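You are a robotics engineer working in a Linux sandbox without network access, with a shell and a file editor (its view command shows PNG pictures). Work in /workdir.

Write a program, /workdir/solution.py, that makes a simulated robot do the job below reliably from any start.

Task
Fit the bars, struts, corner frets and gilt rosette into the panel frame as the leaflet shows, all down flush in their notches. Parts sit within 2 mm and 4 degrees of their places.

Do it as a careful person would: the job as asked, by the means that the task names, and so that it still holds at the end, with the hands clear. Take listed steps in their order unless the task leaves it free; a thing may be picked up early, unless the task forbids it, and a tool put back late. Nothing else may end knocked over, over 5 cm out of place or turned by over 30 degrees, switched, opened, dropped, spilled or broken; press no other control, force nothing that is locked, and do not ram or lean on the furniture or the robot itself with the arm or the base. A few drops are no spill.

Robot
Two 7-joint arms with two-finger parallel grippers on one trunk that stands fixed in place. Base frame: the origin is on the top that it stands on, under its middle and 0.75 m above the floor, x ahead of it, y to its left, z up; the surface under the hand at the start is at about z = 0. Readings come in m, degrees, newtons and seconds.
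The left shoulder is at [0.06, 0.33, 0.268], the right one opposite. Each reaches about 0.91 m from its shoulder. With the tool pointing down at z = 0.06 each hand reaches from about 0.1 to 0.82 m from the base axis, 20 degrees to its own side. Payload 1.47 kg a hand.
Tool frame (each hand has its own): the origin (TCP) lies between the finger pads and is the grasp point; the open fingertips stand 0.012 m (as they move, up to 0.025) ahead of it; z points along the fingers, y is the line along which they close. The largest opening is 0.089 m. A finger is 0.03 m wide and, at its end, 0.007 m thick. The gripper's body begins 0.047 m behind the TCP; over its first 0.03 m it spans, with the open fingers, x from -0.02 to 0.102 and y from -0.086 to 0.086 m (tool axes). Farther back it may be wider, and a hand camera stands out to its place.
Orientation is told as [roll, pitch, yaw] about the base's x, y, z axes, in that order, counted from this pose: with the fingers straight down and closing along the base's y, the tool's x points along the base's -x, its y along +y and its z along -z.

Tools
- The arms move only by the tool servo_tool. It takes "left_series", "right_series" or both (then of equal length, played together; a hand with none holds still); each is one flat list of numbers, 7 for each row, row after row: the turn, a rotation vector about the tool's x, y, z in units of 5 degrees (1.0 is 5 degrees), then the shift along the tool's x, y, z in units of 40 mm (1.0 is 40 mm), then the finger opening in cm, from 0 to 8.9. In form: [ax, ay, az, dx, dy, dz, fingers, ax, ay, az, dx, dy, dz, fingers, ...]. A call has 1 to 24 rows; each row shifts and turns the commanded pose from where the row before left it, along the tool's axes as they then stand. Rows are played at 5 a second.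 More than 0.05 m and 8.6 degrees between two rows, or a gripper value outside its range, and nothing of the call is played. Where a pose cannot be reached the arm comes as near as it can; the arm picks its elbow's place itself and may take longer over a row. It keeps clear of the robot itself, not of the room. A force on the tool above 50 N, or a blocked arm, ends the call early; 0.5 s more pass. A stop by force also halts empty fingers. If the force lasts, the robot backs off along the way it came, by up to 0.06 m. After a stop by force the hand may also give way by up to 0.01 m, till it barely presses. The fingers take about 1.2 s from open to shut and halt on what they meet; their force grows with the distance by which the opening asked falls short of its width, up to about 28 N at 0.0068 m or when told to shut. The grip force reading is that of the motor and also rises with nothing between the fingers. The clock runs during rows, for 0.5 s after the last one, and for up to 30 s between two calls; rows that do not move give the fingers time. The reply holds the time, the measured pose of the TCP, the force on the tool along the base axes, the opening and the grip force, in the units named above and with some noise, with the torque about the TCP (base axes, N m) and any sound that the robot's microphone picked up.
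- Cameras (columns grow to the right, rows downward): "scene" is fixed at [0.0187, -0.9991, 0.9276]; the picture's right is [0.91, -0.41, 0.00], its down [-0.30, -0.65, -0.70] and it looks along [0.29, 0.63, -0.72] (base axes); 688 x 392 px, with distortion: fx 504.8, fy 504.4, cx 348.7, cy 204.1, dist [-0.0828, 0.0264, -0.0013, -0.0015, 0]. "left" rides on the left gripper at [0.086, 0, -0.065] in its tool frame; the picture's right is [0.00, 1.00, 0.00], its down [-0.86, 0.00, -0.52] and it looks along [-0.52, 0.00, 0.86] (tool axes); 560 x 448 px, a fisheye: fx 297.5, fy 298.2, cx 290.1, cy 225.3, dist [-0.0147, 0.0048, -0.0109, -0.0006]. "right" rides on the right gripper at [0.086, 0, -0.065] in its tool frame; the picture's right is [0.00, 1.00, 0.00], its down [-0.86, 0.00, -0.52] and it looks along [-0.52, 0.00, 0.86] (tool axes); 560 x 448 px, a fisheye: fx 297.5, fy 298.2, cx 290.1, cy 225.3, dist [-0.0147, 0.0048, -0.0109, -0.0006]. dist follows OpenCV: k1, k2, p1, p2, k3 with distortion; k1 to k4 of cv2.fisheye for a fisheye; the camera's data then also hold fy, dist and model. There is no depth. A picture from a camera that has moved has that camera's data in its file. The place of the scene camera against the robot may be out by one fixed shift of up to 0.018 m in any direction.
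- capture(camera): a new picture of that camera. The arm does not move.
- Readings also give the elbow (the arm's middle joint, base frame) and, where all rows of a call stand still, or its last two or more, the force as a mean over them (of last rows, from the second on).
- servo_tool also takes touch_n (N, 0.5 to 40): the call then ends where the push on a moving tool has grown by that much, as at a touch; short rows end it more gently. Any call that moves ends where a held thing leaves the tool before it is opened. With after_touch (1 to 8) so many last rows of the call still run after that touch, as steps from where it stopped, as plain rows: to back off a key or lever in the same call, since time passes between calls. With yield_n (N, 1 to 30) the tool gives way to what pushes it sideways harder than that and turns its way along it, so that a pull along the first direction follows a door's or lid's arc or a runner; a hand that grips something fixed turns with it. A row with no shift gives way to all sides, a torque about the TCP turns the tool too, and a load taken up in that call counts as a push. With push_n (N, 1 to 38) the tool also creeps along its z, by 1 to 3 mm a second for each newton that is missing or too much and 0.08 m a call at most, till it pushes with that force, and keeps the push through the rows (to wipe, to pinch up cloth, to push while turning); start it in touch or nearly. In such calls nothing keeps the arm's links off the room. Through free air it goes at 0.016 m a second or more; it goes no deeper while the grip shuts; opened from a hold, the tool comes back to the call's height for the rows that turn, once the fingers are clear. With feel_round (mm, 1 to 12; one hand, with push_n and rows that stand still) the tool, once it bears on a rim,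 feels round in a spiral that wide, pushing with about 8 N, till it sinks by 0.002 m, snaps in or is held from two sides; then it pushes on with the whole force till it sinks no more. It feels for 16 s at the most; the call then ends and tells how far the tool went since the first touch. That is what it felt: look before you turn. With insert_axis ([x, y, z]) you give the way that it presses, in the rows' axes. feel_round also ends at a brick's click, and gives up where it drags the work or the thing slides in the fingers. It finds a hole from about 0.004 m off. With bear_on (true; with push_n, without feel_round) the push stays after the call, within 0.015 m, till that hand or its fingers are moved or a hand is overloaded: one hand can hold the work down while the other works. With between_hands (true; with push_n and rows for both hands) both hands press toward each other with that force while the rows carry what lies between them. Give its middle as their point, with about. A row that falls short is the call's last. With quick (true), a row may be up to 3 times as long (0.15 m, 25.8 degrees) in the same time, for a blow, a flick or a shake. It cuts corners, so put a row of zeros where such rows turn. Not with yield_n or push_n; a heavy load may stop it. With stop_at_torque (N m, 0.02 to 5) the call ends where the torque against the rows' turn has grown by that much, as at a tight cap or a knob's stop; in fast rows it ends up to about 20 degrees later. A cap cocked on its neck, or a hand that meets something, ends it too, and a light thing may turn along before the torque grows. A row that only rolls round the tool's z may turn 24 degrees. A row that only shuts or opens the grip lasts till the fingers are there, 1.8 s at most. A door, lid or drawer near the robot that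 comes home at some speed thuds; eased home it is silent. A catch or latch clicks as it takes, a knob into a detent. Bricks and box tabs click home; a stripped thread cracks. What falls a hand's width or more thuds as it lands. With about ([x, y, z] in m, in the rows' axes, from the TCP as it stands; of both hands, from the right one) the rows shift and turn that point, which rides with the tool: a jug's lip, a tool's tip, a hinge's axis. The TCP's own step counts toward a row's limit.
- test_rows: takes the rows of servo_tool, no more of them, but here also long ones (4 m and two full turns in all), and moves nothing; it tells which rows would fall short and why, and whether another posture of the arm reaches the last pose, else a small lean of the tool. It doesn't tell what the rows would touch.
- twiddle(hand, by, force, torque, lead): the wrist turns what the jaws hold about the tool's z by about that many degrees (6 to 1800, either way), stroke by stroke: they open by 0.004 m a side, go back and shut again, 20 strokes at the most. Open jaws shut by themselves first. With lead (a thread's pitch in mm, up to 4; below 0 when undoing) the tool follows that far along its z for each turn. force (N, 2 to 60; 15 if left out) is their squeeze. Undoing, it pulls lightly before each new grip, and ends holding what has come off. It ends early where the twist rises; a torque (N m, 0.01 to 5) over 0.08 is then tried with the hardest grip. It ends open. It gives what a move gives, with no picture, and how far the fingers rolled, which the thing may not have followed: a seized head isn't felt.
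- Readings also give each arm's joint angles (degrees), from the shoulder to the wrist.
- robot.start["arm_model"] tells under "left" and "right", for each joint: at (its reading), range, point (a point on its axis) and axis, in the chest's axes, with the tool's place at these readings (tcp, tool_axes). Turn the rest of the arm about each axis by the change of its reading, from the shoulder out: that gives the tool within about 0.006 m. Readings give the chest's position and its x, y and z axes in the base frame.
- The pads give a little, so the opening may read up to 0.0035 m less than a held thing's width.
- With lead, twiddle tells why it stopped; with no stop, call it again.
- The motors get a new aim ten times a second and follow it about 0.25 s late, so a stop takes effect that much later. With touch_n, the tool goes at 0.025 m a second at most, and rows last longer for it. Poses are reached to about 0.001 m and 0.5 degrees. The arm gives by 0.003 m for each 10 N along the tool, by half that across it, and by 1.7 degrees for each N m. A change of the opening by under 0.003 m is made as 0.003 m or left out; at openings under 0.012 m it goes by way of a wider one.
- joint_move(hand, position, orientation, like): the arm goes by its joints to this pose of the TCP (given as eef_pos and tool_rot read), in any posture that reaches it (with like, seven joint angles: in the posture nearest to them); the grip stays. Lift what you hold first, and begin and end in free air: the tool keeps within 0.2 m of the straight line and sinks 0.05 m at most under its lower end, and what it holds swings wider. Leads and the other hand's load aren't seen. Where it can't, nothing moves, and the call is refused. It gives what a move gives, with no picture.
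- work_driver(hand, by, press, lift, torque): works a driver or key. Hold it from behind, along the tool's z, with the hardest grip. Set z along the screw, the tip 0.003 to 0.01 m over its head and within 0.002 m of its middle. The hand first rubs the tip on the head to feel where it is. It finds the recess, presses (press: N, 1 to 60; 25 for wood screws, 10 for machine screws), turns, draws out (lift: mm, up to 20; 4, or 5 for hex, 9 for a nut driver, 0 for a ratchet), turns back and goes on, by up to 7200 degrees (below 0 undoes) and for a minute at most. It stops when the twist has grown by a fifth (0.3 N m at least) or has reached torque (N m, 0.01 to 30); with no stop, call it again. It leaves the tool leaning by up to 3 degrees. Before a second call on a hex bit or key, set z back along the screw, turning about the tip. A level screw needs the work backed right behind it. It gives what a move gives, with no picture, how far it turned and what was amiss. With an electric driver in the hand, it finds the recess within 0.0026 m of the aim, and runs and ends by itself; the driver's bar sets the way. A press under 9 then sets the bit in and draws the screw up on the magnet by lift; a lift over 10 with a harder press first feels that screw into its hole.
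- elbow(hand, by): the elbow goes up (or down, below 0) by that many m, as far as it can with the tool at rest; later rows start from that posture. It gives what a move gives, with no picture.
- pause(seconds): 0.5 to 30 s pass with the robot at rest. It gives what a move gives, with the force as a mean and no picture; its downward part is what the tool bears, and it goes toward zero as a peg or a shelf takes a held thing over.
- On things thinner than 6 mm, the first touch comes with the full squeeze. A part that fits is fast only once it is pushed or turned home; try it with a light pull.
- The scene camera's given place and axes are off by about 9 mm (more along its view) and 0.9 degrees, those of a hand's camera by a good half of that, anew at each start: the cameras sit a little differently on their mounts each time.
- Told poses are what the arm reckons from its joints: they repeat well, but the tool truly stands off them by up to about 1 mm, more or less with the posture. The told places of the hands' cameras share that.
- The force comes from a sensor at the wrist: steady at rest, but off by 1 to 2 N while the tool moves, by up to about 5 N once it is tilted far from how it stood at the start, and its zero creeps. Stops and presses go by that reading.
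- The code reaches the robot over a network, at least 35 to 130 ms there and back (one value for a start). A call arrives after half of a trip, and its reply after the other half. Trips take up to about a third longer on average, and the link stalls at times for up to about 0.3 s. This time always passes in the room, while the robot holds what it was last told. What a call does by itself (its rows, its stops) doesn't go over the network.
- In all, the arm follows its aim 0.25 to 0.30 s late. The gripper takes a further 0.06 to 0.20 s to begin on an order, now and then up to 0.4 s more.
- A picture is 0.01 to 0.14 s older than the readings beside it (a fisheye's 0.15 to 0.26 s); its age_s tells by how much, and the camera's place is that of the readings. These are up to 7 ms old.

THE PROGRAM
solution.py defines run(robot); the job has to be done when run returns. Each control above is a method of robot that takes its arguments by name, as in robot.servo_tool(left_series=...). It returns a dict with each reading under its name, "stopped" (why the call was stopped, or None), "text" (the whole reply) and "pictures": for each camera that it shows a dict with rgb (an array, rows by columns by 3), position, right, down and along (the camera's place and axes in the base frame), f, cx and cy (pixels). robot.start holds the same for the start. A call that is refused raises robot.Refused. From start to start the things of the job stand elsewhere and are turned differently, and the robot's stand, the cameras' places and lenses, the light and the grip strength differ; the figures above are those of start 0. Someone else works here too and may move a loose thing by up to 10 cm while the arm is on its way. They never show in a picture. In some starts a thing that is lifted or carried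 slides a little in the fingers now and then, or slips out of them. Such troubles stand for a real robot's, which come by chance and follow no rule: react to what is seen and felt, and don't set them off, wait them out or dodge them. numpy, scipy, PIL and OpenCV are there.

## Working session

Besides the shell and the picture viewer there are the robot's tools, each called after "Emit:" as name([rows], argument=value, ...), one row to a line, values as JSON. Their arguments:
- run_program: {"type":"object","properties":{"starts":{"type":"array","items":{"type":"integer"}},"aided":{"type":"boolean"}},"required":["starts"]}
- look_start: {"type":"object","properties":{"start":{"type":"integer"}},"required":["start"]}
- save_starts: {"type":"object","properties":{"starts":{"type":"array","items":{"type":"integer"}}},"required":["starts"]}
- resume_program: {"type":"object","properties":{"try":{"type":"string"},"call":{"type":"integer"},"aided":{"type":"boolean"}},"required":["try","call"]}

Start 0 reads:
clock: 0.0
left_eef_pos: [0.4614, -0.0357, 0.2309]
left_tool_rot: [0.0, 0.0, 0.0]
left_ft_force: [0.0, 0.0, 0.0]
left_ft_torque: [0.0, 0.0, 0.0]
left_finger_gap: 0.0888
left_finger_force: 0.0
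left_joint angles: [31.6, 14.2, 12.0, 99.0, -3.2, 67.1, -135.5]
left_elbow: [0.1581, 0.2569, 0.539]
right_eef_pos: [0.4218, -0.4819, 0.2893]
right_tool_rot: [0.0, 0.1, 0.1]
right_ft_force: [0.0, 0.0, 0.0]
right_ft_torque: [0.0, 0.0, 0.0]
right_finger_gap: 0.0888
right_finger_force: 0.0
right_joint angles: [-66.6, -21.7, 37.6, 123.5, 13.4, 74.5, 145.1]
right_elbow: [0.0619, -0.2539, 0.5559]
chest position: [-0.0001, -0.0001, 0.2678]
chest axes: [[1.0, 0.0, 0.0], [0.0, 1.0, 0.0], [0.0, 0.0, 1.0]]
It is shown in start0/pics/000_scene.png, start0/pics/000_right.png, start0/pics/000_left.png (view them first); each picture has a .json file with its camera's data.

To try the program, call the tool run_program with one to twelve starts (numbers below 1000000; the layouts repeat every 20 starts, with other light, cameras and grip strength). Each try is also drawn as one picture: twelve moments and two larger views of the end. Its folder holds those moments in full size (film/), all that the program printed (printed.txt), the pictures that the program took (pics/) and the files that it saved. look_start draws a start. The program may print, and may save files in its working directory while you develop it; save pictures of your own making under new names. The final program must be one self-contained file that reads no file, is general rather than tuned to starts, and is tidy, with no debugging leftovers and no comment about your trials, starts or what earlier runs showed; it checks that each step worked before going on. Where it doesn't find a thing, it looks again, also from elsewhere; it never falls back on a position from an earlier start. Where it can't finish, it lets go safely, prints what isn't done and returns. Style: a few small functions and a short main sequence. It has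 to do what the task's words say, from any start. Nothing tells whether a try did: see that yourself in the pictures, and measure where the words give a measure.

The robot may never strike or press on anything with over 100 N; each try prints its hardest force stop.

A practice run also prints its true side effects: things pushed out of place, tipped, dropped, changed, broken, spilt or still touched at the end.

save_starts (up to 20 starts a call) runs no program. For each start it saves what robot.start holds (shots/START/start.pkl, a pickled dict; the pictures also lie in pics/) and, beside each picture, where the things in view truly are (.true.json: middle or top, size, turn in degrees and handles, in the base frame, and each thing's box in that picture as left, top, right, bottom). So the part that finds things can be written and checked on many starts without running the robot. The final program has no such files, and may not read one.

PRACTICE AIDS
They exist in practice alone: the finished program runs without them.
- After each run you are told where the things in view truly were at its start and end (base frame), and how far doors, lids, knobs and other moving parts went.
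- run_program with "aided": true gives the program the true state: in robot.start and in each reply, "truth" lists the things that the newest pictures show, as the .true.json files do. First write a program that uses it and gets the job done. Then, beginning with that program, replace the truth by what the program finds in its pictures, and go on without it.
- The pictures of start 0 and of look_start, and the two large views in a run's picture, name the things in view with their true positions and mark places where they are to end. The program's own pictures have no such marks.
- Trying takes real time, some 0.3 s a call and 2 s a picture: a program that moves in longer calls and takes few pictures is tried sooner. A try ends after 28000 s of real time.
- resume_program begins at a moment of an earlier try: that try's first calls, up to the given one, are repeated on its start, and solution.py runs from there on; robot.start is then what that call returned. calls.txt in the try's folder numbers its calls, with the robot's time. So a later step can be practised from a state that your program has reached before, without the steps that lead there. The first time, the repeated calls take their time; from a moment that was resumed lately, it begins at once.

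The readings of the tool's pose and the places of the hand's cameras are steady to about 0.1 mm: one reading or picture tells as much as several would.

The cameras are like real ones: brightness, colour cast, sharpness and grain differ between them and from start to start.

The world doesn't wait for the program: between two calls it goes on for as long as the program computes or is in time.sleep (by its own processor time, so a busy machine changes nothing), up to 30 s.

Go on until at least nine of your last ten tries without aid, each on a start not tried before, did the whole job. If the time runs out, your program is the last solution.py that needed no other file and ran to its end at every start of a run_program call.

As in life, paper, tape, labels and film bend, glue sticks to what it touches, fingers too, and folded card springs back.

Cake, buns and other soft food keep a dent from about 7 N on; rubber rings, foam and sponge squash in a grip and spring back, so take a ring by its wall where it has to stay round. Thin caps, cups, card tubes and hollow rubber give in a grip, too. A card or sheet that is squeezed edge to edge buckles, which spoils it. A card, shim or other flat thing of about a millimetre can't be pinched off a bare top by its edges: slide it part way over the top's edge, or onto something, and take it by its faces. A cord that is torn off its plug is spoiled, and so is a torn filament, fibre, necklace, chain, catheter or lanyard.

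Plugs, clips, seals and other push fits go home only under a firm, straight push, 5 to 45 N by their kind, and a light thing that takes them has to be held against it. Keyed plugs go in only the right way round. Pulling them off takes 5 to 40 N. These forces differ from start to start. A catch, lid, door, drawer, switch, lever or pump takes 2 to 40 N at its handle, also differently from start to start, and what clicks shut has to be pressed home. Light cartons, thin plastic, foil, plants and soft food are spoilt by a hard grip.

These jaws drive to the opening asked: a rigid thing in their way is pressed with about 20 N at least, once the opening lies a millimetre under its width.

```bash
cd /workdir; ls -laR . | head -50; cat start0/pics/*.json; nproc; free -g; python3 -c "import cv2, scipy, numpy; print(cv2.__version__, scipy.__version__, numpy.__version__)"
```

```text
.:
total 16
drwxr-xr-x  4 agent agent 4096 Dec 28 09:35 .
drwxr-xr-x 22 root  root  4096 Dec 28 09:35 ..
drwxr-xr-x  2 agent agent 4096 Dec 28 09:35 pics
drwxr-xr-x  3 agent agent 4096 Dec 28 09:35 start0

./pics:
total 8
drwxr-xr-x 2 agent agent 4096 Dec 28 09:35 .
drwxr-xr-x 4 agent agent 4096 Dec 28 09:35 ..

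./start0:
total 12
drwxr-xr-x 3 agent agent 4096 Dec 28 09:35 .
drwxr-xr-x 4 agent agent 4096 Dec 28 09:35 ..
drwxr-xr-x 2 agent agent 4096 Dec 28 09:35 pics

./start0/pics:
total 1152
drwxr-xr-x 2 agent agent   4096 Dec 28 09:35 .
drwxr-xr-x 3 agent agent   4096 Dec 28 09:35 ..
-rw-r--r-- 1 agent agent    269 Jan  1  1970 000_left.json
-rw-r--r-- 1 agent agent 350741 Jan  1  1970 000_left.png
-rw-r--r-- 1 agent agent    271 Jan  1  1970 000_right.json
-rw-r--r-- 1 agent agent 404546 Jan  1  1970 000_right.png
-rw-r--r-- 1 agent agent    279 Jan  1  1970 000_scene.json
-rw-r--r-- 1 agent agent 400384 Jan  1  1970 000_scene.png
{"position": [0.3756, -0.036, 0.2957], "right": [-0.0026, 1.0, 0.0006], "down": [0.8559, 0.0019, 0.517], "along": [0.517, 0.0019, -0.856], "f": 297.5, "cx": 290.1, "cy": 225.3, "fy": 298.2, "dist": [-0.0147, 0.0048, -0.0109, -0.0006], "model": "fisheye", "age_s": 0.18}{"position": [0.3359, -0.4817, 0.3549], "right": [-0.0039, 1.0, -0.0], "down": [0.8567, 0.0033, 0.5158], "along": [0.5158, 0.002, -0.8567], "f": 297.5, "cx": 290.1, "cy": 225.3, "fy": 298.2, "dist": [-0.0147, 0.0048, -0.0109, -0.0006], "model": "fisheye", "age_s": 0.237}{"position": [0.0187, -0.9991, 0.9276], "right": [0.9106, -0.4132, 0.0], "down": [-0.2966, -0.6536, -0.6963], "along": [0.2877, 0.6341, -0.7177], "f": 504.8, "cx": 348.7, "cy": 204.1, "fy": 504.4, "dist": [-0.0828, 0.0264, -0.0013, -0.0015, 0], "model": "radial", "age_s": 0.107}2
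               total        used        free      shared  buff/cache   available
Mem:               3           0           3           0           0           3
Swap:              0           0           0
4.12.0 1.16.1 2.3.5
```

View /workdir/start0/pics/000_scene.png

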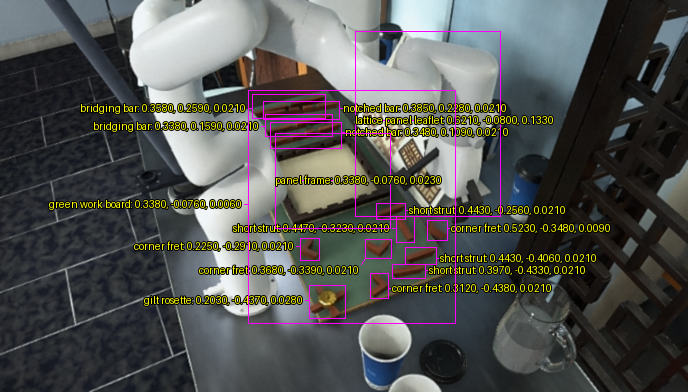

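View /workdir/start0/pics/000_left.png

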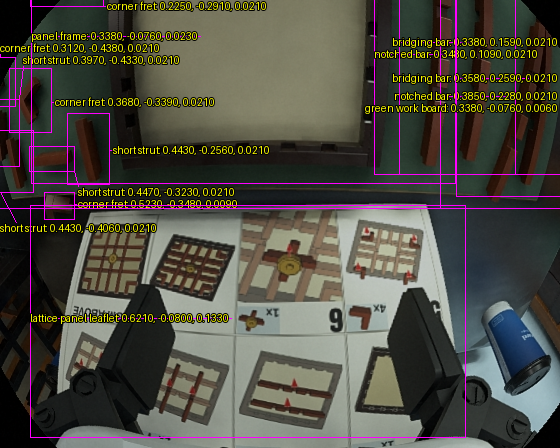

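View /workdir/start0/pics/000_right.png

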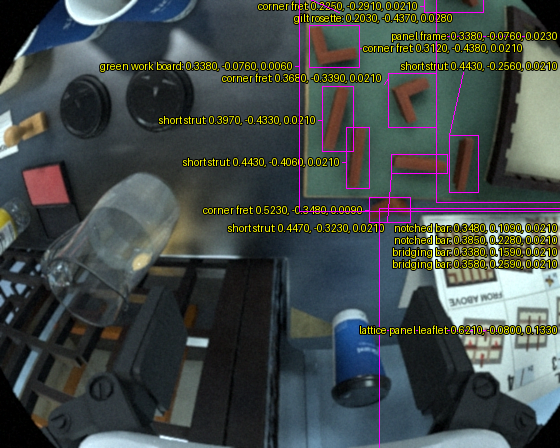

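Emit:
save_starts(starts=[0,1,2,3,4,5,6,7,8,9,10,11,12,13,14,15,16,17,18,19])

```text
shots/0: start.pkl, pics/000_scene.true.json, pics/000_right.true.json, pics/000_left.true.json
shots/1: start.pkl, pics/000_scene.true.json, pics/000_right.true.json, pics/000_left.true.json
shots/2: start.pkl, pics/000_scene.true.json, pics/000_right.true.json, pics/000_left.true.json
shots/3: start.pkl, pics/000_scene.true.json, pics/000_right.true.json, pics/000_left.true.json
shots/4: start.pkl, pics/000_scene.true.json, pics/000_right.true.json, pics/000_left.true.json
shots/5: start.pkl, pics/000_scene.true.json, pics/000_right.true.json, pics/000_left.true.json
shots/6: start.pkl, pics/000_scene.true.json, pics/000_right.true.json, pics/000_left.true.json
shots/7: start.pkl, pics/000_scene.true.json, pics/000_right.true.json, pics/000_left.true.json
shots/8: start.pkl, pics/000_scene.true.json, pics/000_right.true.json, pics/000_left.true.json
shots/9: start.pkl, pics/000_scene.true.json, pics/000_right.true.json, pics/000_left.true.json
shots/10: start.pkl, pics/000_scene.true.json, pics/000_right.true.json, pics/000_left.true.json
shots/11: start.pkl, pics/000_scene.true.json, pics/000_right.true.json, pics/000_left.true.json
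shots/12: start.pkl, pics/000_scene.true.json, pics/000_right.true.json, pics/000_left.true.json
shots/13: start.pkl, pics/000_scene.true.json, pics/000_right.true.json, pics/000_left.true.json
shots/14: start.pkl, pics/000_scene.true.json, pics/000_right.true.json, pics/000_left.true.json
shots/15: start.pkl, pics/000_scene.true.json, pics/000_right.true.json, pics/000_left.true.json
shots/16: start.pkl, pics/000_scene.true.json, pics/000_right.true.json, pics/000_left.true.json
shots/17: start.pkl, pics/000_scene.true.json, pics/000_right.true.json, pics/000_left.true.json
shots/18: start.pkl, pics/000_scene.true.json, pics/000_right.true.json, pics/000_left.true.json
shots/19: start.pkl, pics/000_scene.true.json, pics/000_right.true.json, pics/000_left.true.json
```

```bash
cd /workdir; ls -R shots/0; cat shots/0/pics/000_scene.true.json; echo; python3 -c "
import pickle,pprint
d=pickle.load(open('shots/0/start.pkl','rb'))
for k,v in d.items():
    if k=='pictures':
        for c,p in v.items():
            print(c,{kk:(vv if kk!='rgb' else vv.shape) for kk,vv in p.items()})
    else: print(k,repr(v))
"
```

```text
shots/0:
pics
start.pkl

shots/0/pics:
000_left.json
000_left.png
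000_left.true.json
000_right.json
000_right.png
000_right.true.json
000_scene.json
000_scene.png
000_scene.true.json
{"time_s": 0.0, "things": [{"name": "notched bar", "centre": [0.348, 0.109, 0.021], "size": [0.23, 0.012, 0.018], "yaw": 0.0, "tilt": 0, "foot_top_z": [0.012, 0.03], "box": [270, 122, 341, 148]}, {"name": "notched bar", "centre": [0.385, 0.228, 0.021], "size": [0.23, 0.012, 0.018], "yaw": -10.0, "tilt": 0, "foot_top_z": [0.012, 0.03], "box": [263, 101, 339, 119]}, {"name": "bridging bar", "centre": [0.338, 0.159, 0.021], "size": [0.23, 0.012, 0.018], "yaw": -1.0, "tilt": 0, "foot_top_z": [0.012, 0.03], "box": [265, 114, 332, 136]}, {"name": "bridging bar", "centre": [0.358, 0.259, 0.021], "size": [0.23, 0.012, 0.018], "yaw": 0.0, "tilt": 0, "foot_top_z": [0.012, 0.03], "box": [252, 94, 325, 118]}, {"name": "short strut", "centre": [0.443, -0.256, 0.021], "size": [0.072, 0.012, 0.018], "yaw": 2.0, "tilt": 0, "foot_top_z": [0.012, 0.03], "box": [376, 203, 405, 219]}, {"name": "short strut", "centre": [0.397, -0.433, 0.021], "size": [0.072, 0.012, 0.018], "yaw": 169.0, "tilt": 0, "foot_top_z": [0.012, 0.03], "box": [392, 264, 425, 278]}, {"name": "short strut", "centre": [0.447, -0.323, 0.021], "size": [0.072, 0.012, 0.018], "yaw": 88.0, "tilt": 0, "foot_top_z": [0.012, 0.03], "box": [396, 216, 414, 242]}, {"name": "short strut", "centre": [0.443, -0.406, 0.021], "size": [0.072, 0.012, 0.018], "yaw": -2.0, "tilt": 0, "foot_top_z": [0.012, 0.03], "box": [405, 247, 436, 264]}, {"name": "corner fret", "centre": [0.225, -0.291, 0.021], "size": [0.042, 0.042, 0.018], "yaw": -50.0, "tilt": 0, "foot_top_z": [0.012, 0.03], "box": [300, 238, 319, 260]}, {"name": "corner fret", "centre": [0.368, -0.339, 0.021], "size": [0.042, 0.042, 0.018], "yaw": 28.0, "tilt": 0, "foot_top_z":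 [0.012, 0.03], "box": [365, 239, 391, 258]}, {"name": "corner fret", "centre": [0.312, -0.438, 0.021], "size": [0.042, 0.042, 0.018], "yaw": 104.0, "tilt": 0, "foot_top_z": [0.012, 0.03], "box": [370, 273, 388, 298]}, {"name": "corner fret", "centre": [0.523, -0.348, 0.009], "size": [0.042, 0.042, 0.018], "yaw": -42.0, "tilt": 40, "foot_top_z": [-0.017, 0.035], "box": [427, 220, 447, 240]}, {"name": "gilt rosette", "centre": [0.203, -0.437, 0.028], "size": [0.082, 0.082, 0.031], "yaw": -82.0, "tilt": 0, "foot_top_z": [0.012, 0.043], "box": [309, 285, 345, 318]}, {"name": "lattice panel leaflet", "centre": [0.621, -0.08, 0.133], "size": [0.42, 0.193, 0.265], "yaw": -88.0, "tilt": 0, "foot_top_z": [0.0, 0.265], "box": [355, 31, 500, 216]}, {"name": "panel frame", "centre": [0.338, -0.076, 0.023], "size": [0.258, 0.258, 0.022], "yaw": -90.0, "tilt": 0, "foot_top_z": [0.012, 0.034], "box": [275, 133, 390, 228]}, {"name": "green work board", "centre": [0.338, -0.076, 0.006], "size": [0.78, 0.33, 0.012], "yaw": -90.0, "tilt": 0, "foot_top_z": [0.0, 0.012], "box": [248, 90, 455, 323]}]}
stopped None
text 'clock: 0.0\nleft_eef_pos: [0.4614, -0.0357, 0.2309]\nleft_tool_rot: [0.0, 0.0, 0.0]\nleft_ft_force: [0.0, 0.0, 0.0]\nleft_ft_torque: [0.0, 0.0, 0.0]\nleft_finger_gap: 0.0888\nleft_finger_force: 0.0\nleft_joint angles: [31.6, 14.2, 12.0, 99.0, -3.2, 67.1, -135.5]\nleft_elbow: [0.1581, 0.2569, 0.539]\nright_eef_pos: [0.4218, -0.4819, 0.2893]\nright_tool_rot: [0.0, 0.1, 0.1]\nright_ft_force: [0.0, 0.0, 0.0]\nright_ft_torque: [0.0, 0.0, 0.0]\nright_finger_gap: 0.0888\nright_finger_force: 0.0\nright_joint angles: [-66.6, -21.7, 37.6, 123.5, 13.4, 74.5, 145.1]\nright_elbow: [0.0619, -0.2539, 0.5559]\nchest position: [-0.0001, -0.0001, 0.2678]\nchest axes: [[1.0, 0.0, 0.0], [0.0, 1.0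, 0.0], [0.0, 0.0, 1.0]]'
clock 0.0
left_eef_pos [0.4614, -0.0357, 0.2309]
left_tool_rot [0.0, 0.0, 0.0]
left_ft_force [0.0, 0.0, 0.0]
left_ft_torque [0.0, 0.0, 0.0]
left_finger_gap 0.0888
left_finger_force 0.0
left_joint angles [31.6, 14.2, 12.0, 99.0, -3.2, 67.1, -135.5]
left_elbow [0.1581, 0.2569, 0.539]
right_eef_pos [0.4218, -0.4819, 0.2893]
right_tool_rot [0.0, 0.1, 0.1]
right_ft_force [0.0, 0.0, 0.0]
right_ft_torque [0.0, 0.0, 0.0]
right_finger_gap 0.0888
right_finger_force 0.0
right_joint angles [-66.6, -21.7, 37.6, 123.5, 13.4, 74.5, 145.1]
right_elbow [0.0619, -0.2539, 0.5559]
chest position [-0.0001, -0.0001, 0.2678]
chest axes [[1.0, 0.0, 0.0], [0.0, 1.0, 0.0], [0.0, 0.0, 1.0]]
scene {'position': array([ 0.0187, -0.9991,  0.9276]), 'right': array([ 0.9106, -0.4132,  0.    ]), 'down': array([-0.2966, -0.6536, -0.6963]), 'along': array([ 0.2877,  0.6341, -0.7177]), 'f': 504.8, 'cx': 348.7, 'cy': 204.1, 'fy': 504.4, 'dist': array([-0.0828,  0.0264, -0.0013, -0.0015,  0.    ]), 'model': 'radial', 'age_s': 0.107, 'rgb': (392, 688, 3)}
right {'position': array([ 0.3359, -0.4817,  0.3549]), 'right': array([-0.0039,  1.    , -0.    ]), 'down': array([0.8567, 0.0033, 0.5158]), 'along': array([ 0.5158,  0.002 , -0.8567]), 'f': 297.5, 'cx': 290.1, 'cy': 225.3, 'fy': 298.2, 'dist': array([-0.0147,  0.0048, -0.0109, -0.0006]), 'model': 'fisheye', 'age_s': 0.237, 'rgb': (448, 560, 3)}
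left {'position': array([ 0.3756, -0.036 ,  0.2957]), 'right': array([-2.6e-03,  1.0e+00,  6.0e-04]), 'down': array([0.8559, 0.0019, 0.517 ]), 'along': array([ 0.517 ,  0.0019, -0.856 ]), 'f': 297.5, 'cx': 290.1, 'cy': 225.3, 'fy': 298.2, 'dist': array([-0.0147,  0.0048, -0.0109, -0.0006]), 'model': 'fisheye', 'age_s': 0.18, 'rgb': (448, 560, 3)}
arm_model {'left': {'at': [31.63, 14.2, 12.0, 99.0, -3.17, 67.12, -135.47], 'range': [[-175.0, 175.0], [-116.0, 118.0], [-175.0, 175.0], [-3.0, 181.0], [-175.0, 175.0], [-95.0, 178.0], [-175.0, 175.0]], 'point': [[0.06, 0.33, 0.0], [0.06, 0.33, 0.0], [0.1212, 0.2923, 0.2841], [0.1579, 0.2569, 0.2715], [0.4074, 0.0177, 0.2097], [0.4074, 0.0177, 0.2097], [0.4616, -0.0356, 0.1127]], 'axis': [[0.0, 0.0, -1.0], [0.5244, 0.8515, 0.0], [-0.2088, 0.1286, -0.9695], [0.6846, 0.7272, -0.051], [-0.6571, 0.6459, 0.3886], [0.701, 0.7132, 0.0], [-0.0001, 0.0001, 1.0]], 'slides': [False, False, False, False, False, False, False], 'tcp': [0.4616, -0.0356, -0.0371], 'tool_axes': [[-1.0, -0.0004, -0.0001], [-0.0004, 1.0, -0.0001], [0.0001, -0.0001, -1.0]]}, 'right': {'at': [-66.64, -21.67, 37.56, 123.5, 13.42, 74.46, 145.15], 'range': [[-175.0, 175.0], [-116.0, 118.0], [-175.0, 175.0], [-3.0, 181.0], [-175.0, 175.0], [-95.0, 178.0], [-175.0, 175.0]], 'point': [[0.06, -0.33, 0.0], [0.06, -0.33, 0.0], [0.0171, -0.2307, 0.2723], [0.0618, -0.2535, 0.2877], [0.3597, -0.4384, 0.2682], [0.3597, -0.4384, 0.2682], [0.422, -0.4818, 0.1711]], 'axis': [[0.0, 0.0, 1.0], [0.9181, 0.3964, 0.0], [-0.1464, 0.339, 0.9293], [0.5031, 0.8344, -0.2251], [0.791, -0.5495, -0.2689], [0.5702, 0.8215, -0.0016], [-0.0017, -0.0007, -1.0]], 'slides': [False, False, False, False, False, False, False], 'tcp': [0.4217, -0.4819, 0.0213], 'tool_axes': [[-1.0, -0.0016, 0.0017], [-0.0016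, 1.0, -0.0007], [-0.0017, -0.0007, -1.0]]}}
```

```bash
cd /workdir; mkdir -p v; cat > dump.py <<'E'
import json,pickle
for s in range(20):
    seen={}
    t=json.load(open(f'shots/{s}/pics/000_scene.true.json'))['things']
    d=pickle.load(open(f'shots/{s}/start.pkl','rb'))
    print('==',s,len(t),d['left_eef_pos'],d['right_eef_pos'],d['chest position'],d['pictures']['scene']['position'])
    for x in t: print('   ',x['name'],x['centre'],x['size'],x['yaw'],x['tilt'], x.get('handles',''))
E
python3 dump.py
```

```text
== 0 16 [0.4614, -0.0357, 0.2309] [0.4218, -0.4819, 0.2893] [-0.0001, -0.0001, 0.2678] [ 0.0187 -0.9991  0.9276]
    notched bar [0.348, 0.109, 0.021] [0.23, 0.012, 0.018] 0.0 0 
    notched bar [0.385, 0.228, 0.021] [0.23, 0.012, 0.018] -10.0 0 
    bridging bar [0.338, 0.159, 0.021] [0.23, 0.012, 0.018] -1.0 0 
    bridging bar [0.358, 0.259, 0.021] [0.23, 0.012, 0.018] 0.0 0 
    short strut [0.443, -0.256, 0.021] [0.072, 0.012, 0.018] 2.0 0 
    short strut [0.397, -0.433, 0.021] [0.072, 0.012, 0.018] 169.0 0 
    short strut [0.447, -0.323, 0.021] [0.072, 0.012, 0.018] 88.0 0 
    short strut [0.443, -0.406, 0.021] [0.072, 0.012, 0.018] -2.0 0 
    corner fret [0.225, -0.291, 0.021] [0.042, 0.042, 0.018] -50.0 0 
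    corner fret [0.368, -0.339, 0.021] [0.042, 0.042, 0.018] 28.0 0 
    corner fret [0.312, -0.438, 0.021] [0.042, 0.042, 0.018] 104.0 0 
    corner fret [0.523, -0.348, 0.009] [0.042, 0.042, 0.018] -42.0 40 
    gilt rosette [0.203, -0.437, 0.028] [0.082, 0.082, 0.031] -82.0 0 
    lattice panel leaflet [0.621, -0.08, 0.133] [0.42, 0.193, 0.265] -88.0 0 
    panel frame [0.338, -0.076, 0.023] [0.258, 0.258, 0.022] -90.0 0 
    green work board [0.338, -0.076, 0.006] [0.78, 0.33, 0.012] -90.0 0 
== 1 16 [0.3713, 0.1238, 0.3171] [0.4015, -0.2306, 0.3366] [-0.0, 0.0, 0.2681] [ 0.0853 -0.2346  0.9884]
    notched bar [0.398, 0.209, 0.021] [0.23, 0.012, 0.018] 0.0 0 
    notched bar [0.398, 0.309, 0.021] [0.23, 0.012, 0.018] 1.0 0 
    bridging bar [0.388, 0.259, 0.021] [0.23, 0.012, 0.018] -1.0 0 
    bridging bar [0.408, 0.359, 0.021] [0.23, 0.012, 0.018] 0.0 0 
    short strut [0.493, -0.156, 0.021] [0.072, 0.012, 0.018] 2.0 0 
    short strut [0.493, -0.206, 0.021] [0.072, 0.012, 0.018] -2.0 0 
    short strut [0.383, -0.308, 0.021] [0.072, 0.012, 0.018] 62.0 0 
    short strut [0.458, -0.304, 0.021] [0.072, 0.012, 0.018] 25.0 0 
    corner fret [0.565, -0.343, 0.017] [0.042, 0.042, 0.018] 86.0 24 
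    corner fret [0.388, -0.246, 0.021] [0.042, 0.042, 0.018] 180.0 0 
    corner fret [0.363, -0.151, 0.021] [0.042, 0.042, 0.018] -13.0 0 
    corner fret [0.272, -0.159, 0.021] [0.042, 0.042, 0.018] -34.0 0 
    gilt rosette [0.233, -0.33, 0.028] [0.082, 0.082, 0.031] 46.0 0 
    panel frame [0.388, 0.024, 0.023] [0.258, 0.258, 0.022] -90.0 0 
    green work board [0.388, 0.024, 0.006] [0.78, 0.33, 0.012] -90.0 0 
    lattice panel leaflet [0.66, 0.01, 0.133] [0.42, 0.193, 0.265] -90.0 0 
== 2 16 [0.4465, 0.1184, 0.2836] [0.4871, -0.3969, 0.2855] [-0.0001, -0.0001, 0.268] [ 0.0902 -0.7206  0.6563]
    notched bar [0.398, 0.159, 0.021] [0.23, 0.012, 0.018] 0.0 0 
    notched bar [0.398, 0.259, 0.021] [0.23, 0.012, 0.018] 1.0 0 
    bridging bar [0.35, 0.218, 0.021] [0.23, 0.012, 0.018] 178.0 0 
    bridging bar [0.408, 0.309, 0.021] [0.23, 0.012, 0.018] 0.0 0 
    short strut [0.497, -0.207, 0.021] [0.072, 0.012, 0.018] 168.0 0 
    short strut [0.486, -0.386, 0.021] [0.072, 0.012, 0.018] 152.0 0 
    short strut [0.455, -0.286, 0.021] [0.072, 0.012, 0.018] 104.0 0 
    short strut [0.493, -0.356, 0.021] [0.072, 0.012, 0.018] -2.0 0 
    corner fret [0.388, -0.216, 0.021] [0.042, 0.042, 0.018] -90.0 0 
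    corner fret [0.369, -0.325, 0.021] [0.042, 0.042, 0.018] 159.0 0 
    corner fret [0.291, -0.384, 0.021] [0.042, 0.042, 0.018] -83.0 0 
    corner fret [0.318, -0.216, 0.021] [0.042, 0.042, 0.018] 90.0 0 
    gilt rosette [0.298, -0.316, 0.028] [0.082, 0.082, 0.031] -87.0 0 
    panel frame [0.388, -0.026, 0.023] [0.258, 0.258, 0.022] -90.0 0 
    green work board [0.388, -0.026, 0.006] [0.78, 0.33, 0.012] -90.0 0 
    lattice panel leaflet [0.66, -0.04, 0.133] [0.42, 0.193, 0.265] -90.0 0 
== 3 16 [0.4627, -0.0004, 0.3231] [0.3437, -0.4089, 0.3557] [-0.0, 0.0, 0.2681] [-0.1072 -0.7069  0.7343]
    notched bar [0.348, 0.059, 0.021] [0.23, 0.012, 0.018] 0.0 0 
    notched bar [0.348, 0.159, 0.021] [0.23, 0.012, 0.018] 1.0 0 
    bridging bar [0.287, 0.126, 0.021] [0.23, 0.012, 0.018] -9.0 0 
    bridging bar [0.358, 0.209, 0.021] [0.23, 0.012, 0.018] 0.0 0 
    short strut [0.443, -0.306, 0.021] [0.072, 0.012, 0.018] 2.0 0 
    short strut [0.443, -0.356, 0.021] [0.072, 0.012, 0.018] -2.0 0 
    short strut [0.351, -0.345, 0.021] [0.072, 0.012, 0.018] -119.0 0 
    short strut [0.416, -0.438, 0.021] [0.072, 0.012, 0.018] -35.0 0 
    corner fret [0.384, -0.539, 0.017] [0.042, 0.042, 0.018] -46.0 24 
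    corner fret [0.347, -0.447, 0.021] [0.042, 0.042, 0.018] 88.0 0 
    corner fret [0.512, -0.485, 0.016] [0.042, 0.042, 0.018] 156.0 21 
    corner fret [0.258, -0.305, 0.021] [0.042, 0.042, 0.018] 136.0 0 
    gilt rosette [0.233, -0.422, 0.028] [0.082, 0.082, 0.031] -83.0 0 
    lattice panel leaflet [0.623, -0.106, 0.133] [0.42, 0.193, 0.265] -91.0 0 
    panel frame [0.338, -0.126, 0.023] [0.258, 0.258, 0.022] -90.0 0 
    green work board [0.338, -0.126, 0.006] [0.78, 0.33, 0.012] -90.0 0 
== 4 16 [0.3826, 0.0848, 0.3025] [0.4538, -0.4212, 0.2575] [0.0001, 0.0001, 0.2679] [ 0.0668 -0.702   0.6972]
    notched bar [0.398, 0.159, 0.021] [0.23, 0.012, 0.018] 0.0 0 
    notched bar [0.398, 0.259, 0.021] [0.23, 0.012, 0.018] 1.0 0 
    bridging bar [0.388, 0.209, 0.021] [0.23, 0.012, 0.018] -1.0 0 
    bridging bar [0.408, 0.309, 0.021] [0.23, 0.012, 0.018] 0.0 0 
    short strut [0.493, -0.206, 0.021] [0.072, 0.012, 0.018] 2.0 0 
    short strut [0.486, -0.263, 0.021] [0.072, 0.012, 0.018] 171.0 0 
    short strut [0.533, -0.39, 0.021] [0.072, 0.012, 0.018] 144.0 0 
    short strut [0.499, -0.323, 0.021] [0.072, 0.012, 0.018] -38.0 0 
    corner fret [0.221, -0.267, 0.021] [0.042, 0.042, 0.018] 179.0 0 
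    corner fret [0.388, -0.296, 0.021] [0.042, 0.042, 0.018] 180.0 0 
    corner fret [0.388, -0.371, 0.021] [0.042, 0.042, 0.018] 0.0 0 
    corner fret [0.376, -0.216, 0.021] [0.042, 0.042, 0.018] -41.0 0 
    gilt rosette [0.267, -0.397, 0.028] [0.082, 0.082, 0.031] 137.0 0 
    paper cup [0.29, -0.57, 0.075] [0.089, 0.087, 0.15] -105.0 0 Traceback (most recent call last):
  File "/workdir/dump.py", line 7, in <module>
    for x in t: print('   ',x['name'],x['centre'],x['size'],x['yaw'],x['tilt'], x.get('handles',''))
                                                  ~^^^^^^^^
KeyError: 'size'
```

```bash
cd /workdir; python3 -c "
import cv2,numpy as np
for k in range(4):
    rows=[]
    for s in range(k*5,k*5+5):
        ims=[cv2.imread(f'shots/{s}/pics/000_{c}.png') for c in ['scene','left','right']]
        ims=[cv2.resize(i,(int(i.shape[1]*400/i.shape[0]),400)) for i in ims]
        rows.append(np.hstack(ims))
    w=max(r.shape[1] for r in rows)
    rows=[np.pad(r,((0,0),(0,w-r.shape[1]),(0,0))) for r in rows]
    cv2.imwrite(f'v/sheet{k}.png',np.vstack(rows))
"
```

```text
(no output)
```

```bash
cd /workdir; cat > dump.py <<'E'
import json,pickle
for s in range(4,20):
    seen={}
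    t=json.load(open(f'shots/{s}/pics/000_scene.true.json'))['things']
    d=pickle.load(open(f'shots/{s}/start.pkl','rb'))
    print('==',s,len(t),d['left_eef_pos'],d['right_eef_pos'],d['pictures']['scene']['position'])
    for x in t: print(' ',x['name'][:8],*(x.get('centre') or [x]),x.get('yaw'),x.get('tilt') or '')
E
python3 dump.py
```

```text
== 4 16 [0.3826, 0.0848, 0.3025] [0.4538, -0.4212, 0.2575] [ 0.0668 -0.702   0.6972]
  notched  0.398 0.159 0.021 0.0 
  notched  0.398 0.259 0.021 1.0 
  bridging 0.388 0.209 0.021 -1.0 
  bridging 0.408 0.309 0.021 0.0 
  short st 0.493 -0.206 0.021 2.0 
  short st 0.486 -0.263 0.021 171.0 
  short st 0.533 -0.39 0.021 144.0 
  short st 0.499 -0.323 0.021 -38.0 
  corner f 0.221 -0.267 0.021 179.0 
  corner f 0.388 -0.296 0.021 180.0 
  corner f 0.388 -0.371 0.021 0.0 
  corner f 0.376 -0.216 0.021 -41.0 
  gilt ros 0.267 -0.397 0.028 137.0 
  paper cu 0.29 -0.57 0.075 -105.0 
  sip flap 0.388 -0.588 0.018 None 
  cup lid 0.415 -0.595 0.009 -105.0 
== 5 16 [0.3791, 0.0973, 0.3399] [0.4158, -0.203, 0.2521] [ 0.1803 -0.7986  0.4603]
  notched  0.398 0.209 0.021 0.0 
  notched  0.398 0.309 0.021 1.0 
  bridging 0.388 0.259 0.021 -1.0 
  bridging 0.408 0.359 0.021 0.0 
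  short st 0.493 -0.156 0.021 2.0 
  short st 0.465 -0.282 0.021 -7.0 
  short st 0.493 -0.256 0.021 2.0 
  short st 0.46 -0.342 0.021 -103.0 
  corner f 0.312 -0.149 0.021 57.0 
  corner f 0.388 -0.246 0.021 180.0 
  corner f 0.37 -0.344 0.021 -160.0 
  corner f 0.238 -0.223 0.021 -127.0 
  gilt ros 0.256 -0.332 0.028 165.0 
  panel fr 0.388 0.024 0.023 -90.0 
  green wo 0.388 0.024 0.006 -90.0 
  lattice  0.672 -0.005 0.133 -90.0 
== 6 16 [0.4589, 0.061, 0.2589] [0.3891, -0.3221, 0.3006] [ 0.1612 -0.8173  0.5985]
  notched  0.398 0.109 0.021 0.0 
  notched  0.472 0.219 0.021 178.0 
  bridging 0.362 0.182 0.021 177.0 
  bridging 0.408 0.259 0.021 0.0 
  short st 0.493 -0.256 0.021 2.0 
  short st 0.417 -0.304 0.021 -87.0 
  short st 0.446 -0.449 0.021 29.0 
  short st 0.529 -0.38 0.021 -77.0 
  corner f 0.388 -0.266 0.021 -90.0 
  corner f 0.485 -0.292 0.021 67.0 
  corner f 0.24 -0.284 0.021 5.0 
  corner f 0.308 -0.266 0.021 -29.0 
  gilt ros 0.276 -0.399 0.028 -150.0 
  panel fr 0.388 -0.076 0.023 -90.0 
  green wo 0.388 -0.076 0.006 -90.0 
  lattice  0.665 -0.091 0.133 -91.0 
== 7 16 [0.4625, 0.0066, 0.2957] [0.3722, -0.275, 0.3404] [ 0.0759 -0.8221  0.604 ]
  notched  0.398 0.109 0.021 0.0 
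  notched  0.425 0.239 0.021 176.0 
  bridging 0.388 0.159 0.021 -1.0 
  bridging 0.408 0.259 0.021 0.0 
  short st 0.455 -0.261 0.021 177.0 
  short st 0.493 -0.306 0.021 -2.0 
  short st 0.533 -0.361 0.021 61.0 
  short st 0.457 -0.43 0.021 -5.0 
  corner f 0.388 -0.266 0.021 -90.0 
  corner f 0.392 -0.314 0.021 10.0 
  corner f 0.314 -0.47 0.02 39.0 24
  corner f 0.318 -0.266 0.021 90.0 
  gilt ros 0.233 -0.319 0.028 -102.0 
  panel fr 0.388 -0.076 0.023 -90.0 
  green wo 0.388 -0.076 0.006 -90.0 
  lattice  0.669 -0.106 0.133 -90.0 
== 8 16 [0.4623, -0.0178, 0.3179] [0.4062, -0.4951, 0.2604] [-0.0236 -0.7776  0.6958]
  notched  0.348 0.109 0.021 0.0 
  notched  0.348 0.209 0.021 1.0 
  bridging 0.338 0.159 0.021 -1.0 
  bridging 0.358 0.259 0.021 0.0 
  short st 0.443 -0.256 0.021 2.0 
  short st 0.443 -0.306 0.021 -2.0 
  short st 0.422 -0.374 0.021 136.0 
  short st 0.484 -0.403 0.021 -80.0 
  corner f 0.324 -0.243 0.021 51.0 
  corner f 0.338 -0.346 0.021 180.0 
  corner f 0.338 -0.421 0.021 0.0 
  corner f 0.257 -0.326 0.021 41.0 
  gilt ros 0.246 -0.489 0.023 107.0 13
  paper cu 0.24 -0.62 0.075 -105.0 
  sip flap 0.338 -0.638 0.018 None 
  lattice  0.623 -0.087 0.133 -89.0 
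== 9 16 [0.3884, 0.0522, 0.2976] [0.4673, -0.3383, 0.2568] [0.1555 0.616  0.6779]
  notched  0.398 0.159 0.021 0.0 
  notched  0.398 0.259 0.021 1.0 
  bridging 0.388 0.209 0.021 -1.0 
  bridging 0.408 0.309 0.021 0.0 
  short st 0.493 -0.206 0.021 2.0 
  short st 0.493 -0.256 0.021 -2.0 
  short st 0.426 -0.336 0.021 -140.0 
  short st 0.489 -0.387 0.021 -89.0 
  corner f 0.382 -0.18 0.021 -87.0 
  corner f 0.396 -0.262 0.021 -147.0 
  corner f 0.428 -0.417 0.021 172.0 
  corner f 0.318 -0.216 0.021 90.0 
  gilt ros 0.225 -0.329 0.028 73.0 
  panel fr 0.388 -0.026 0.023 -90.0 
  green wo 0.388 -0.026 0.006 -90.0 
  paper cu 0.29 -0.57 0.075 -105.0 
== 10 16 [0.387, 0.0574, 0.2932] [0.3873, -0.2532, 0.2862] [0.1862 0.6417 0.644 ]
  notched  0.398 0.159 0.021 0.0 
  notched  0.398 0.259 0.021 1.0 
  bridging 0.388 0.209 0.021 -1.0 
  bridging 0.408 0.309 0.021 0.0 
  short st 0.446 -0.186 0.021 -19.0 
  short st 0.466 -0.4 0.021 71.0 
  short st 0.485 -0.264 0.021 73.0 
  short st 0.493 -0.356 0.021 -2.0 
  corner f 0.388 -0.216 0.021 -90.0 
  corner f 0.378 -0.315 0.021 113.0 
  corner f 0.391 -0.429 0.009 40.0 
  corner f 0.231 -0.204 0.021 -119.0 
  gilt ros 0.238 -0.344 0.028 29.0 
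  panel fr 0.388 -0.026 0.023 -90.0 
  green wo 0.388 -0.026 0.006 -90.0 
  lattice  0.664 -0.054 0.133 -91.0 
== 11 16 [0.3648, 0.1415, 0.3163] [0.3591, -0.1556, 0.3468] [-0.0142 -0.9989  0.7654]
  notched  0.398 0.209 0.021 0.0 
  notched  0.428 0.336 0.021 175.0 
  bridging 0.388 0.259 0.021 -1.0 
  bridging 0.408 0.359 0.021 0.0 
  short st 0.492 -0.142 0.021 -157.0 
  short st 0.52 -0.223 0.021 9.0 
  short st 0.46 -0.346 0.021 2.0 
  short st 0.494 -0.277 0.021 -4.0 
  corner f 0.34 -0.337 0.021 -162.0 
  corner f 0.382 -0.213 0.021 -175.0 
  corner f 0.263 -0.358 0.021 -86.0 
  corner f 0.303 -0.146 0.021 -101.0 
  gilt ros 0.238 -0.254 0.028 -140.0 
  panel fr 0.388 0.024 0.023 -90.0 
  green wo 0.388 0.024 0.006 -90.0 
  lattice  0.669 0.104 0.133 -91.0 
== 12 16 [0.438, 0.1505, 0.2824] [0.4032, -0.2269, 0.3073] [0.111  0.695  0.6675]
  notched  0.348 0.209 0.021 0.0 
  notched  0.348 0.309 0.021 1.0 
  bridging 0.338 0.259 0.021 -1.0 
  bridging 0.362 0.378 0.021 -177.0 
  short st 0.443 -0.156 0.021 2.0 
  short st 0.443 -0.206 0.021 -2.0 
  short st 0.37 -0.316 0.021 59.0 
  short st 0.435 -0.344 0.021 103.0 
  corner f 0.153 -0.094 0.013 107.0 25
  corner f 0.338 -0.246 0.021 180.0 
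  corner f 0.263 -0.351 0.021 -25.0 
  corner f 0.319 -0.134 0.021 -21.0 
  gilt ros 0.186 -0.246 0.028 60.0 
  lattice  0.623 0.008 0.133 -89.0 
  panel fr 0.338 0.024 0.023 -90.0 
  green wo 0.338 0.024 0.006 -90.0 
== 13 16 [0.4923, 0.0317, 0.3193] [0.4261, -0.3124, 0.2671] [-5.000e-04 -8.345e-01  4.662e-01]
  notched  0.348 0.159 0.021 0.0 
  notched  0.348 0.259 0.021 1.0 
  bridging 0.338 0.209 0.021 -1.0 
  bridging 0.358 0.309 0.021 0.0 
  short st 0.443 -0.206 0.021 2.0 
  short st 0.443 -0.256 0.021 -2.0 
  short st 0.455 -0.282 0.021 -172.0 
  short st 0.402 -0.359 0.021 33.0 
  corner f 0.338 -0.216 0.021 -90.0 
  corner f 0.329 -0.389 0.021 -174.0 
  corner f 0.494 -0.404 0.021 -93.0 
  corner f 0.227 -0.244 0.021 -20.0 
  gilt ros 0.19 -0.367 0.028 141.0 
  lattice  0.617 -0.056 0.133 -92.0 
  panel fr 0.338 -0.026 0.023 -90.0 
  green wo 0.338 -0.026 0.006 -90.0 
== 14 16 [0.3875, 0.0549, 0.2868] [0.337, -0.1995, 0.3552] [ 0.1622 -0.7203  0.7366]
  notched  0.398 0.159 0.021 0.0 
  notched  0.398 0.259 0.021 1.0 
  bridging 0.388 0.209 0.021 -1.0 
  bridging 0.408 0.309 0.021 0.0 
  short st 0.493 -0.206 0.021 2.0 
  short st 0.493 -0.256 0.021 -2.0 
  short st 0.507 -0.304 0.021 76.0 
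  short st 0.513 -0.393 0.021 106.0 
  corner f 0.361 -0.423 0.018 88.0 29
  corner f 0.403 -0.297 0.021 6.0 
  corner f 0.447 -0.444 0.009 171.0 
  corner f 0.318 -0.216 0.021 90.0 
  gilt ros 0.264 -0.337 0.028 11.0 
  panel fr 0.388 -0.026 0.023 -90.0 
  green wo 0.388 -0.026 0.006 -90.0 
  lattice  0.665 -0.076 0.133 -90.0 
== 15 16 [0.3682, 0.133, 0.3549] [0.3825, -0.26, 0.3331] [-0.1581 -0.4738  0.7469]
  notched  0.348 0.209 0.021 0.0 
  notched  0.348 0.309 0.021 1.0 
  bridging 0.338 0.259 0.021 -1.0 
  bridging 0.358 0.359 0.021 0.0 
  short st 0.443 -0.156 0.021 2.0 
  short st 0.443 -0.206 0.021 -2.0 
  short st 0.443 -0.256 0.021 2.0 
  short st 0.348 -0.25 0.021 123.0 
  corner f 0.184 -0.155 0.021 115.0 
  corner f 0.403 -0.35 0.021 -105.0 
  corner f 0.241 -0.355 0.021 -161.0 
  corner f 0.321 -0.172 0.021 67.0 
  gilt ros 0.248 -0.266 0.028 -87.0 
  panel fr 0.338 0.024 0.023 -90.0 
  green wo 0.338 0.024 0.006 -90.0 
  lattice  0.61 0.01 0.133 -90.0 
== 16 16 [0.5514, -0.0035, 0.2581] [0.4195, -0.4125, 0.3263] [0.1407 0.0292 1.0062]
  notched  0.398 0.109 0.021 0.0 
  notched  0.398 0.209 0.021 1.0 
  bridging 0.388 0.159 0.021 -1.0 
  bridging 0.408 0.259 0.021 0.0 
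  short st 0.493 -0.256 0.021 2.0 
  short st 0.493 -0.306 0.021 -2.0 
  short st 0.498 -0.338 0.021 -173.0 
  short st 0.458 -0.443 0.021 -47.0 
  corner f 0.388 -0.266 0.021 -90.0 
  corner f 0.388 -0.346 0.021 180.0 
  corner f 0.365 -0.44 0.021 -31.0 
  corner f 0.296 -0.238 0.021 -18.0 
  gilt ros 0.251 -0.379 0.028 4.0 
  lattice  0.666 -0.056 0.133 -91.0 
  panel fr 0.388 -0.076 0.023 -90.0 
  green wo 0.388 -0.076 0.006 -90.0 
== 17 16 [0.4603, 0.0513, 0.3527] [0.2802, -0.6646, 0.2904] [ 0.0856 -0.0032  1.1062]
  notched  0.348 0.159 0.021 0.0 
  notched  0.348 0.259 0.021 1.0 
  bridging 0.338 0.209 0.021 -1.0 
  bridging 0.358 0.309 0.021 0.0 
  short st 0.443 -0.206 0.021 2.0 
  short st 0.414 -0.385 0.021 -29.0 
  short st 0.485 -0.286 0.021 -25.0 
  short st 0.443 -0.356 0.021 -2.0 
  corner f 0.338 -0.216 0.021 -90.0 
  corner f 0.364 -0.285 0.021 -18.0 
  corner f 0.328 -0.363 0.021 -92.0 
  corner f 0.199 -0.266 0.021 159.0 
  gilt ros 0.21 -0.377 0.028 -55.0 
  paper cu 0.235 -0.69 0.075 -80.0 
  paper cu 0.24 -0.57 0.075 -105.0 
  sip flap 0.333 -0.72 0.018 None 
== 18 16 [0.4493, 0.1113, 0.2823] [0.4104, -0.2137, 0.3121] [-0.1164 -0.3926  0.8482]
  notched  0.348 0.209 0.021 0.0 
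  notched  0.398 0.308 0.021 10.0 
  bridging 0.307 0.437 0.009 -175.0 
  bridging 0.358 0.359 0.021 0.0 
  short st 0.443 -0.156 0.021 2.0 
  short st 0.44 -0.203 0.021 21.0 
  short st 0.379 -0.234 0.021 89.0 
  short st 0.484 -0.258 0.021 16.0 
  corner f 0.338 -0.166 0.021 -90.0 
  corner f 0.338 -0.246 0.021 180.0 
  corner f 0.252 -0.232 0.021 -19.0 
  corner f 0.268 -0.166 0.021 90.0 
  gilt ros 0.224 -0.333 0.028 49.0 
  lattice  0.61 0.01 0.133 -90.0 
  panel fr 0.338 0.024 0.023 -90.0 
  green wo 0.338 0.024 0.006 -90.0 
== 19 16 [0.4561, 0.0788, 0.2661] [0.381, -0.2626, 0.2969] [0.1049 0.6198 0.6363]
  notched  0.398 0.159 0.021 0.0 
  notched  0.398 0.259 0.021 1.0 
  bridging 0.388 0.209 0.021 -1.0 
  bridging 0.408 0.309 0.021 0.0 
  short st 0.524 -0.137 0.021 -90.0 
  short st 0.493 -0.256 0.021 -2.0 
  short st 0.463 -0.283 0.021 22.0 
  short st 0.493 -0.356 0.021 -2.0 
  corner f 0.388 -0.216 0.021 -90.0 
  corner f 0.384 -0.291 0.021 96.0 
  corner f 0.237 -0.373 0.021 -86.0 
  corner f 0.472 -0.435 0.008 -166.0 64
  gilt ros 0.293 -0.221 0.028 175.0 
  panel fr 0.388 -0.026 0.023 -90.0 
  green wo 0.388 -0.026 0.006 -90.0 
  lattice  0.669 -0.076 0.133 -91.0 
```

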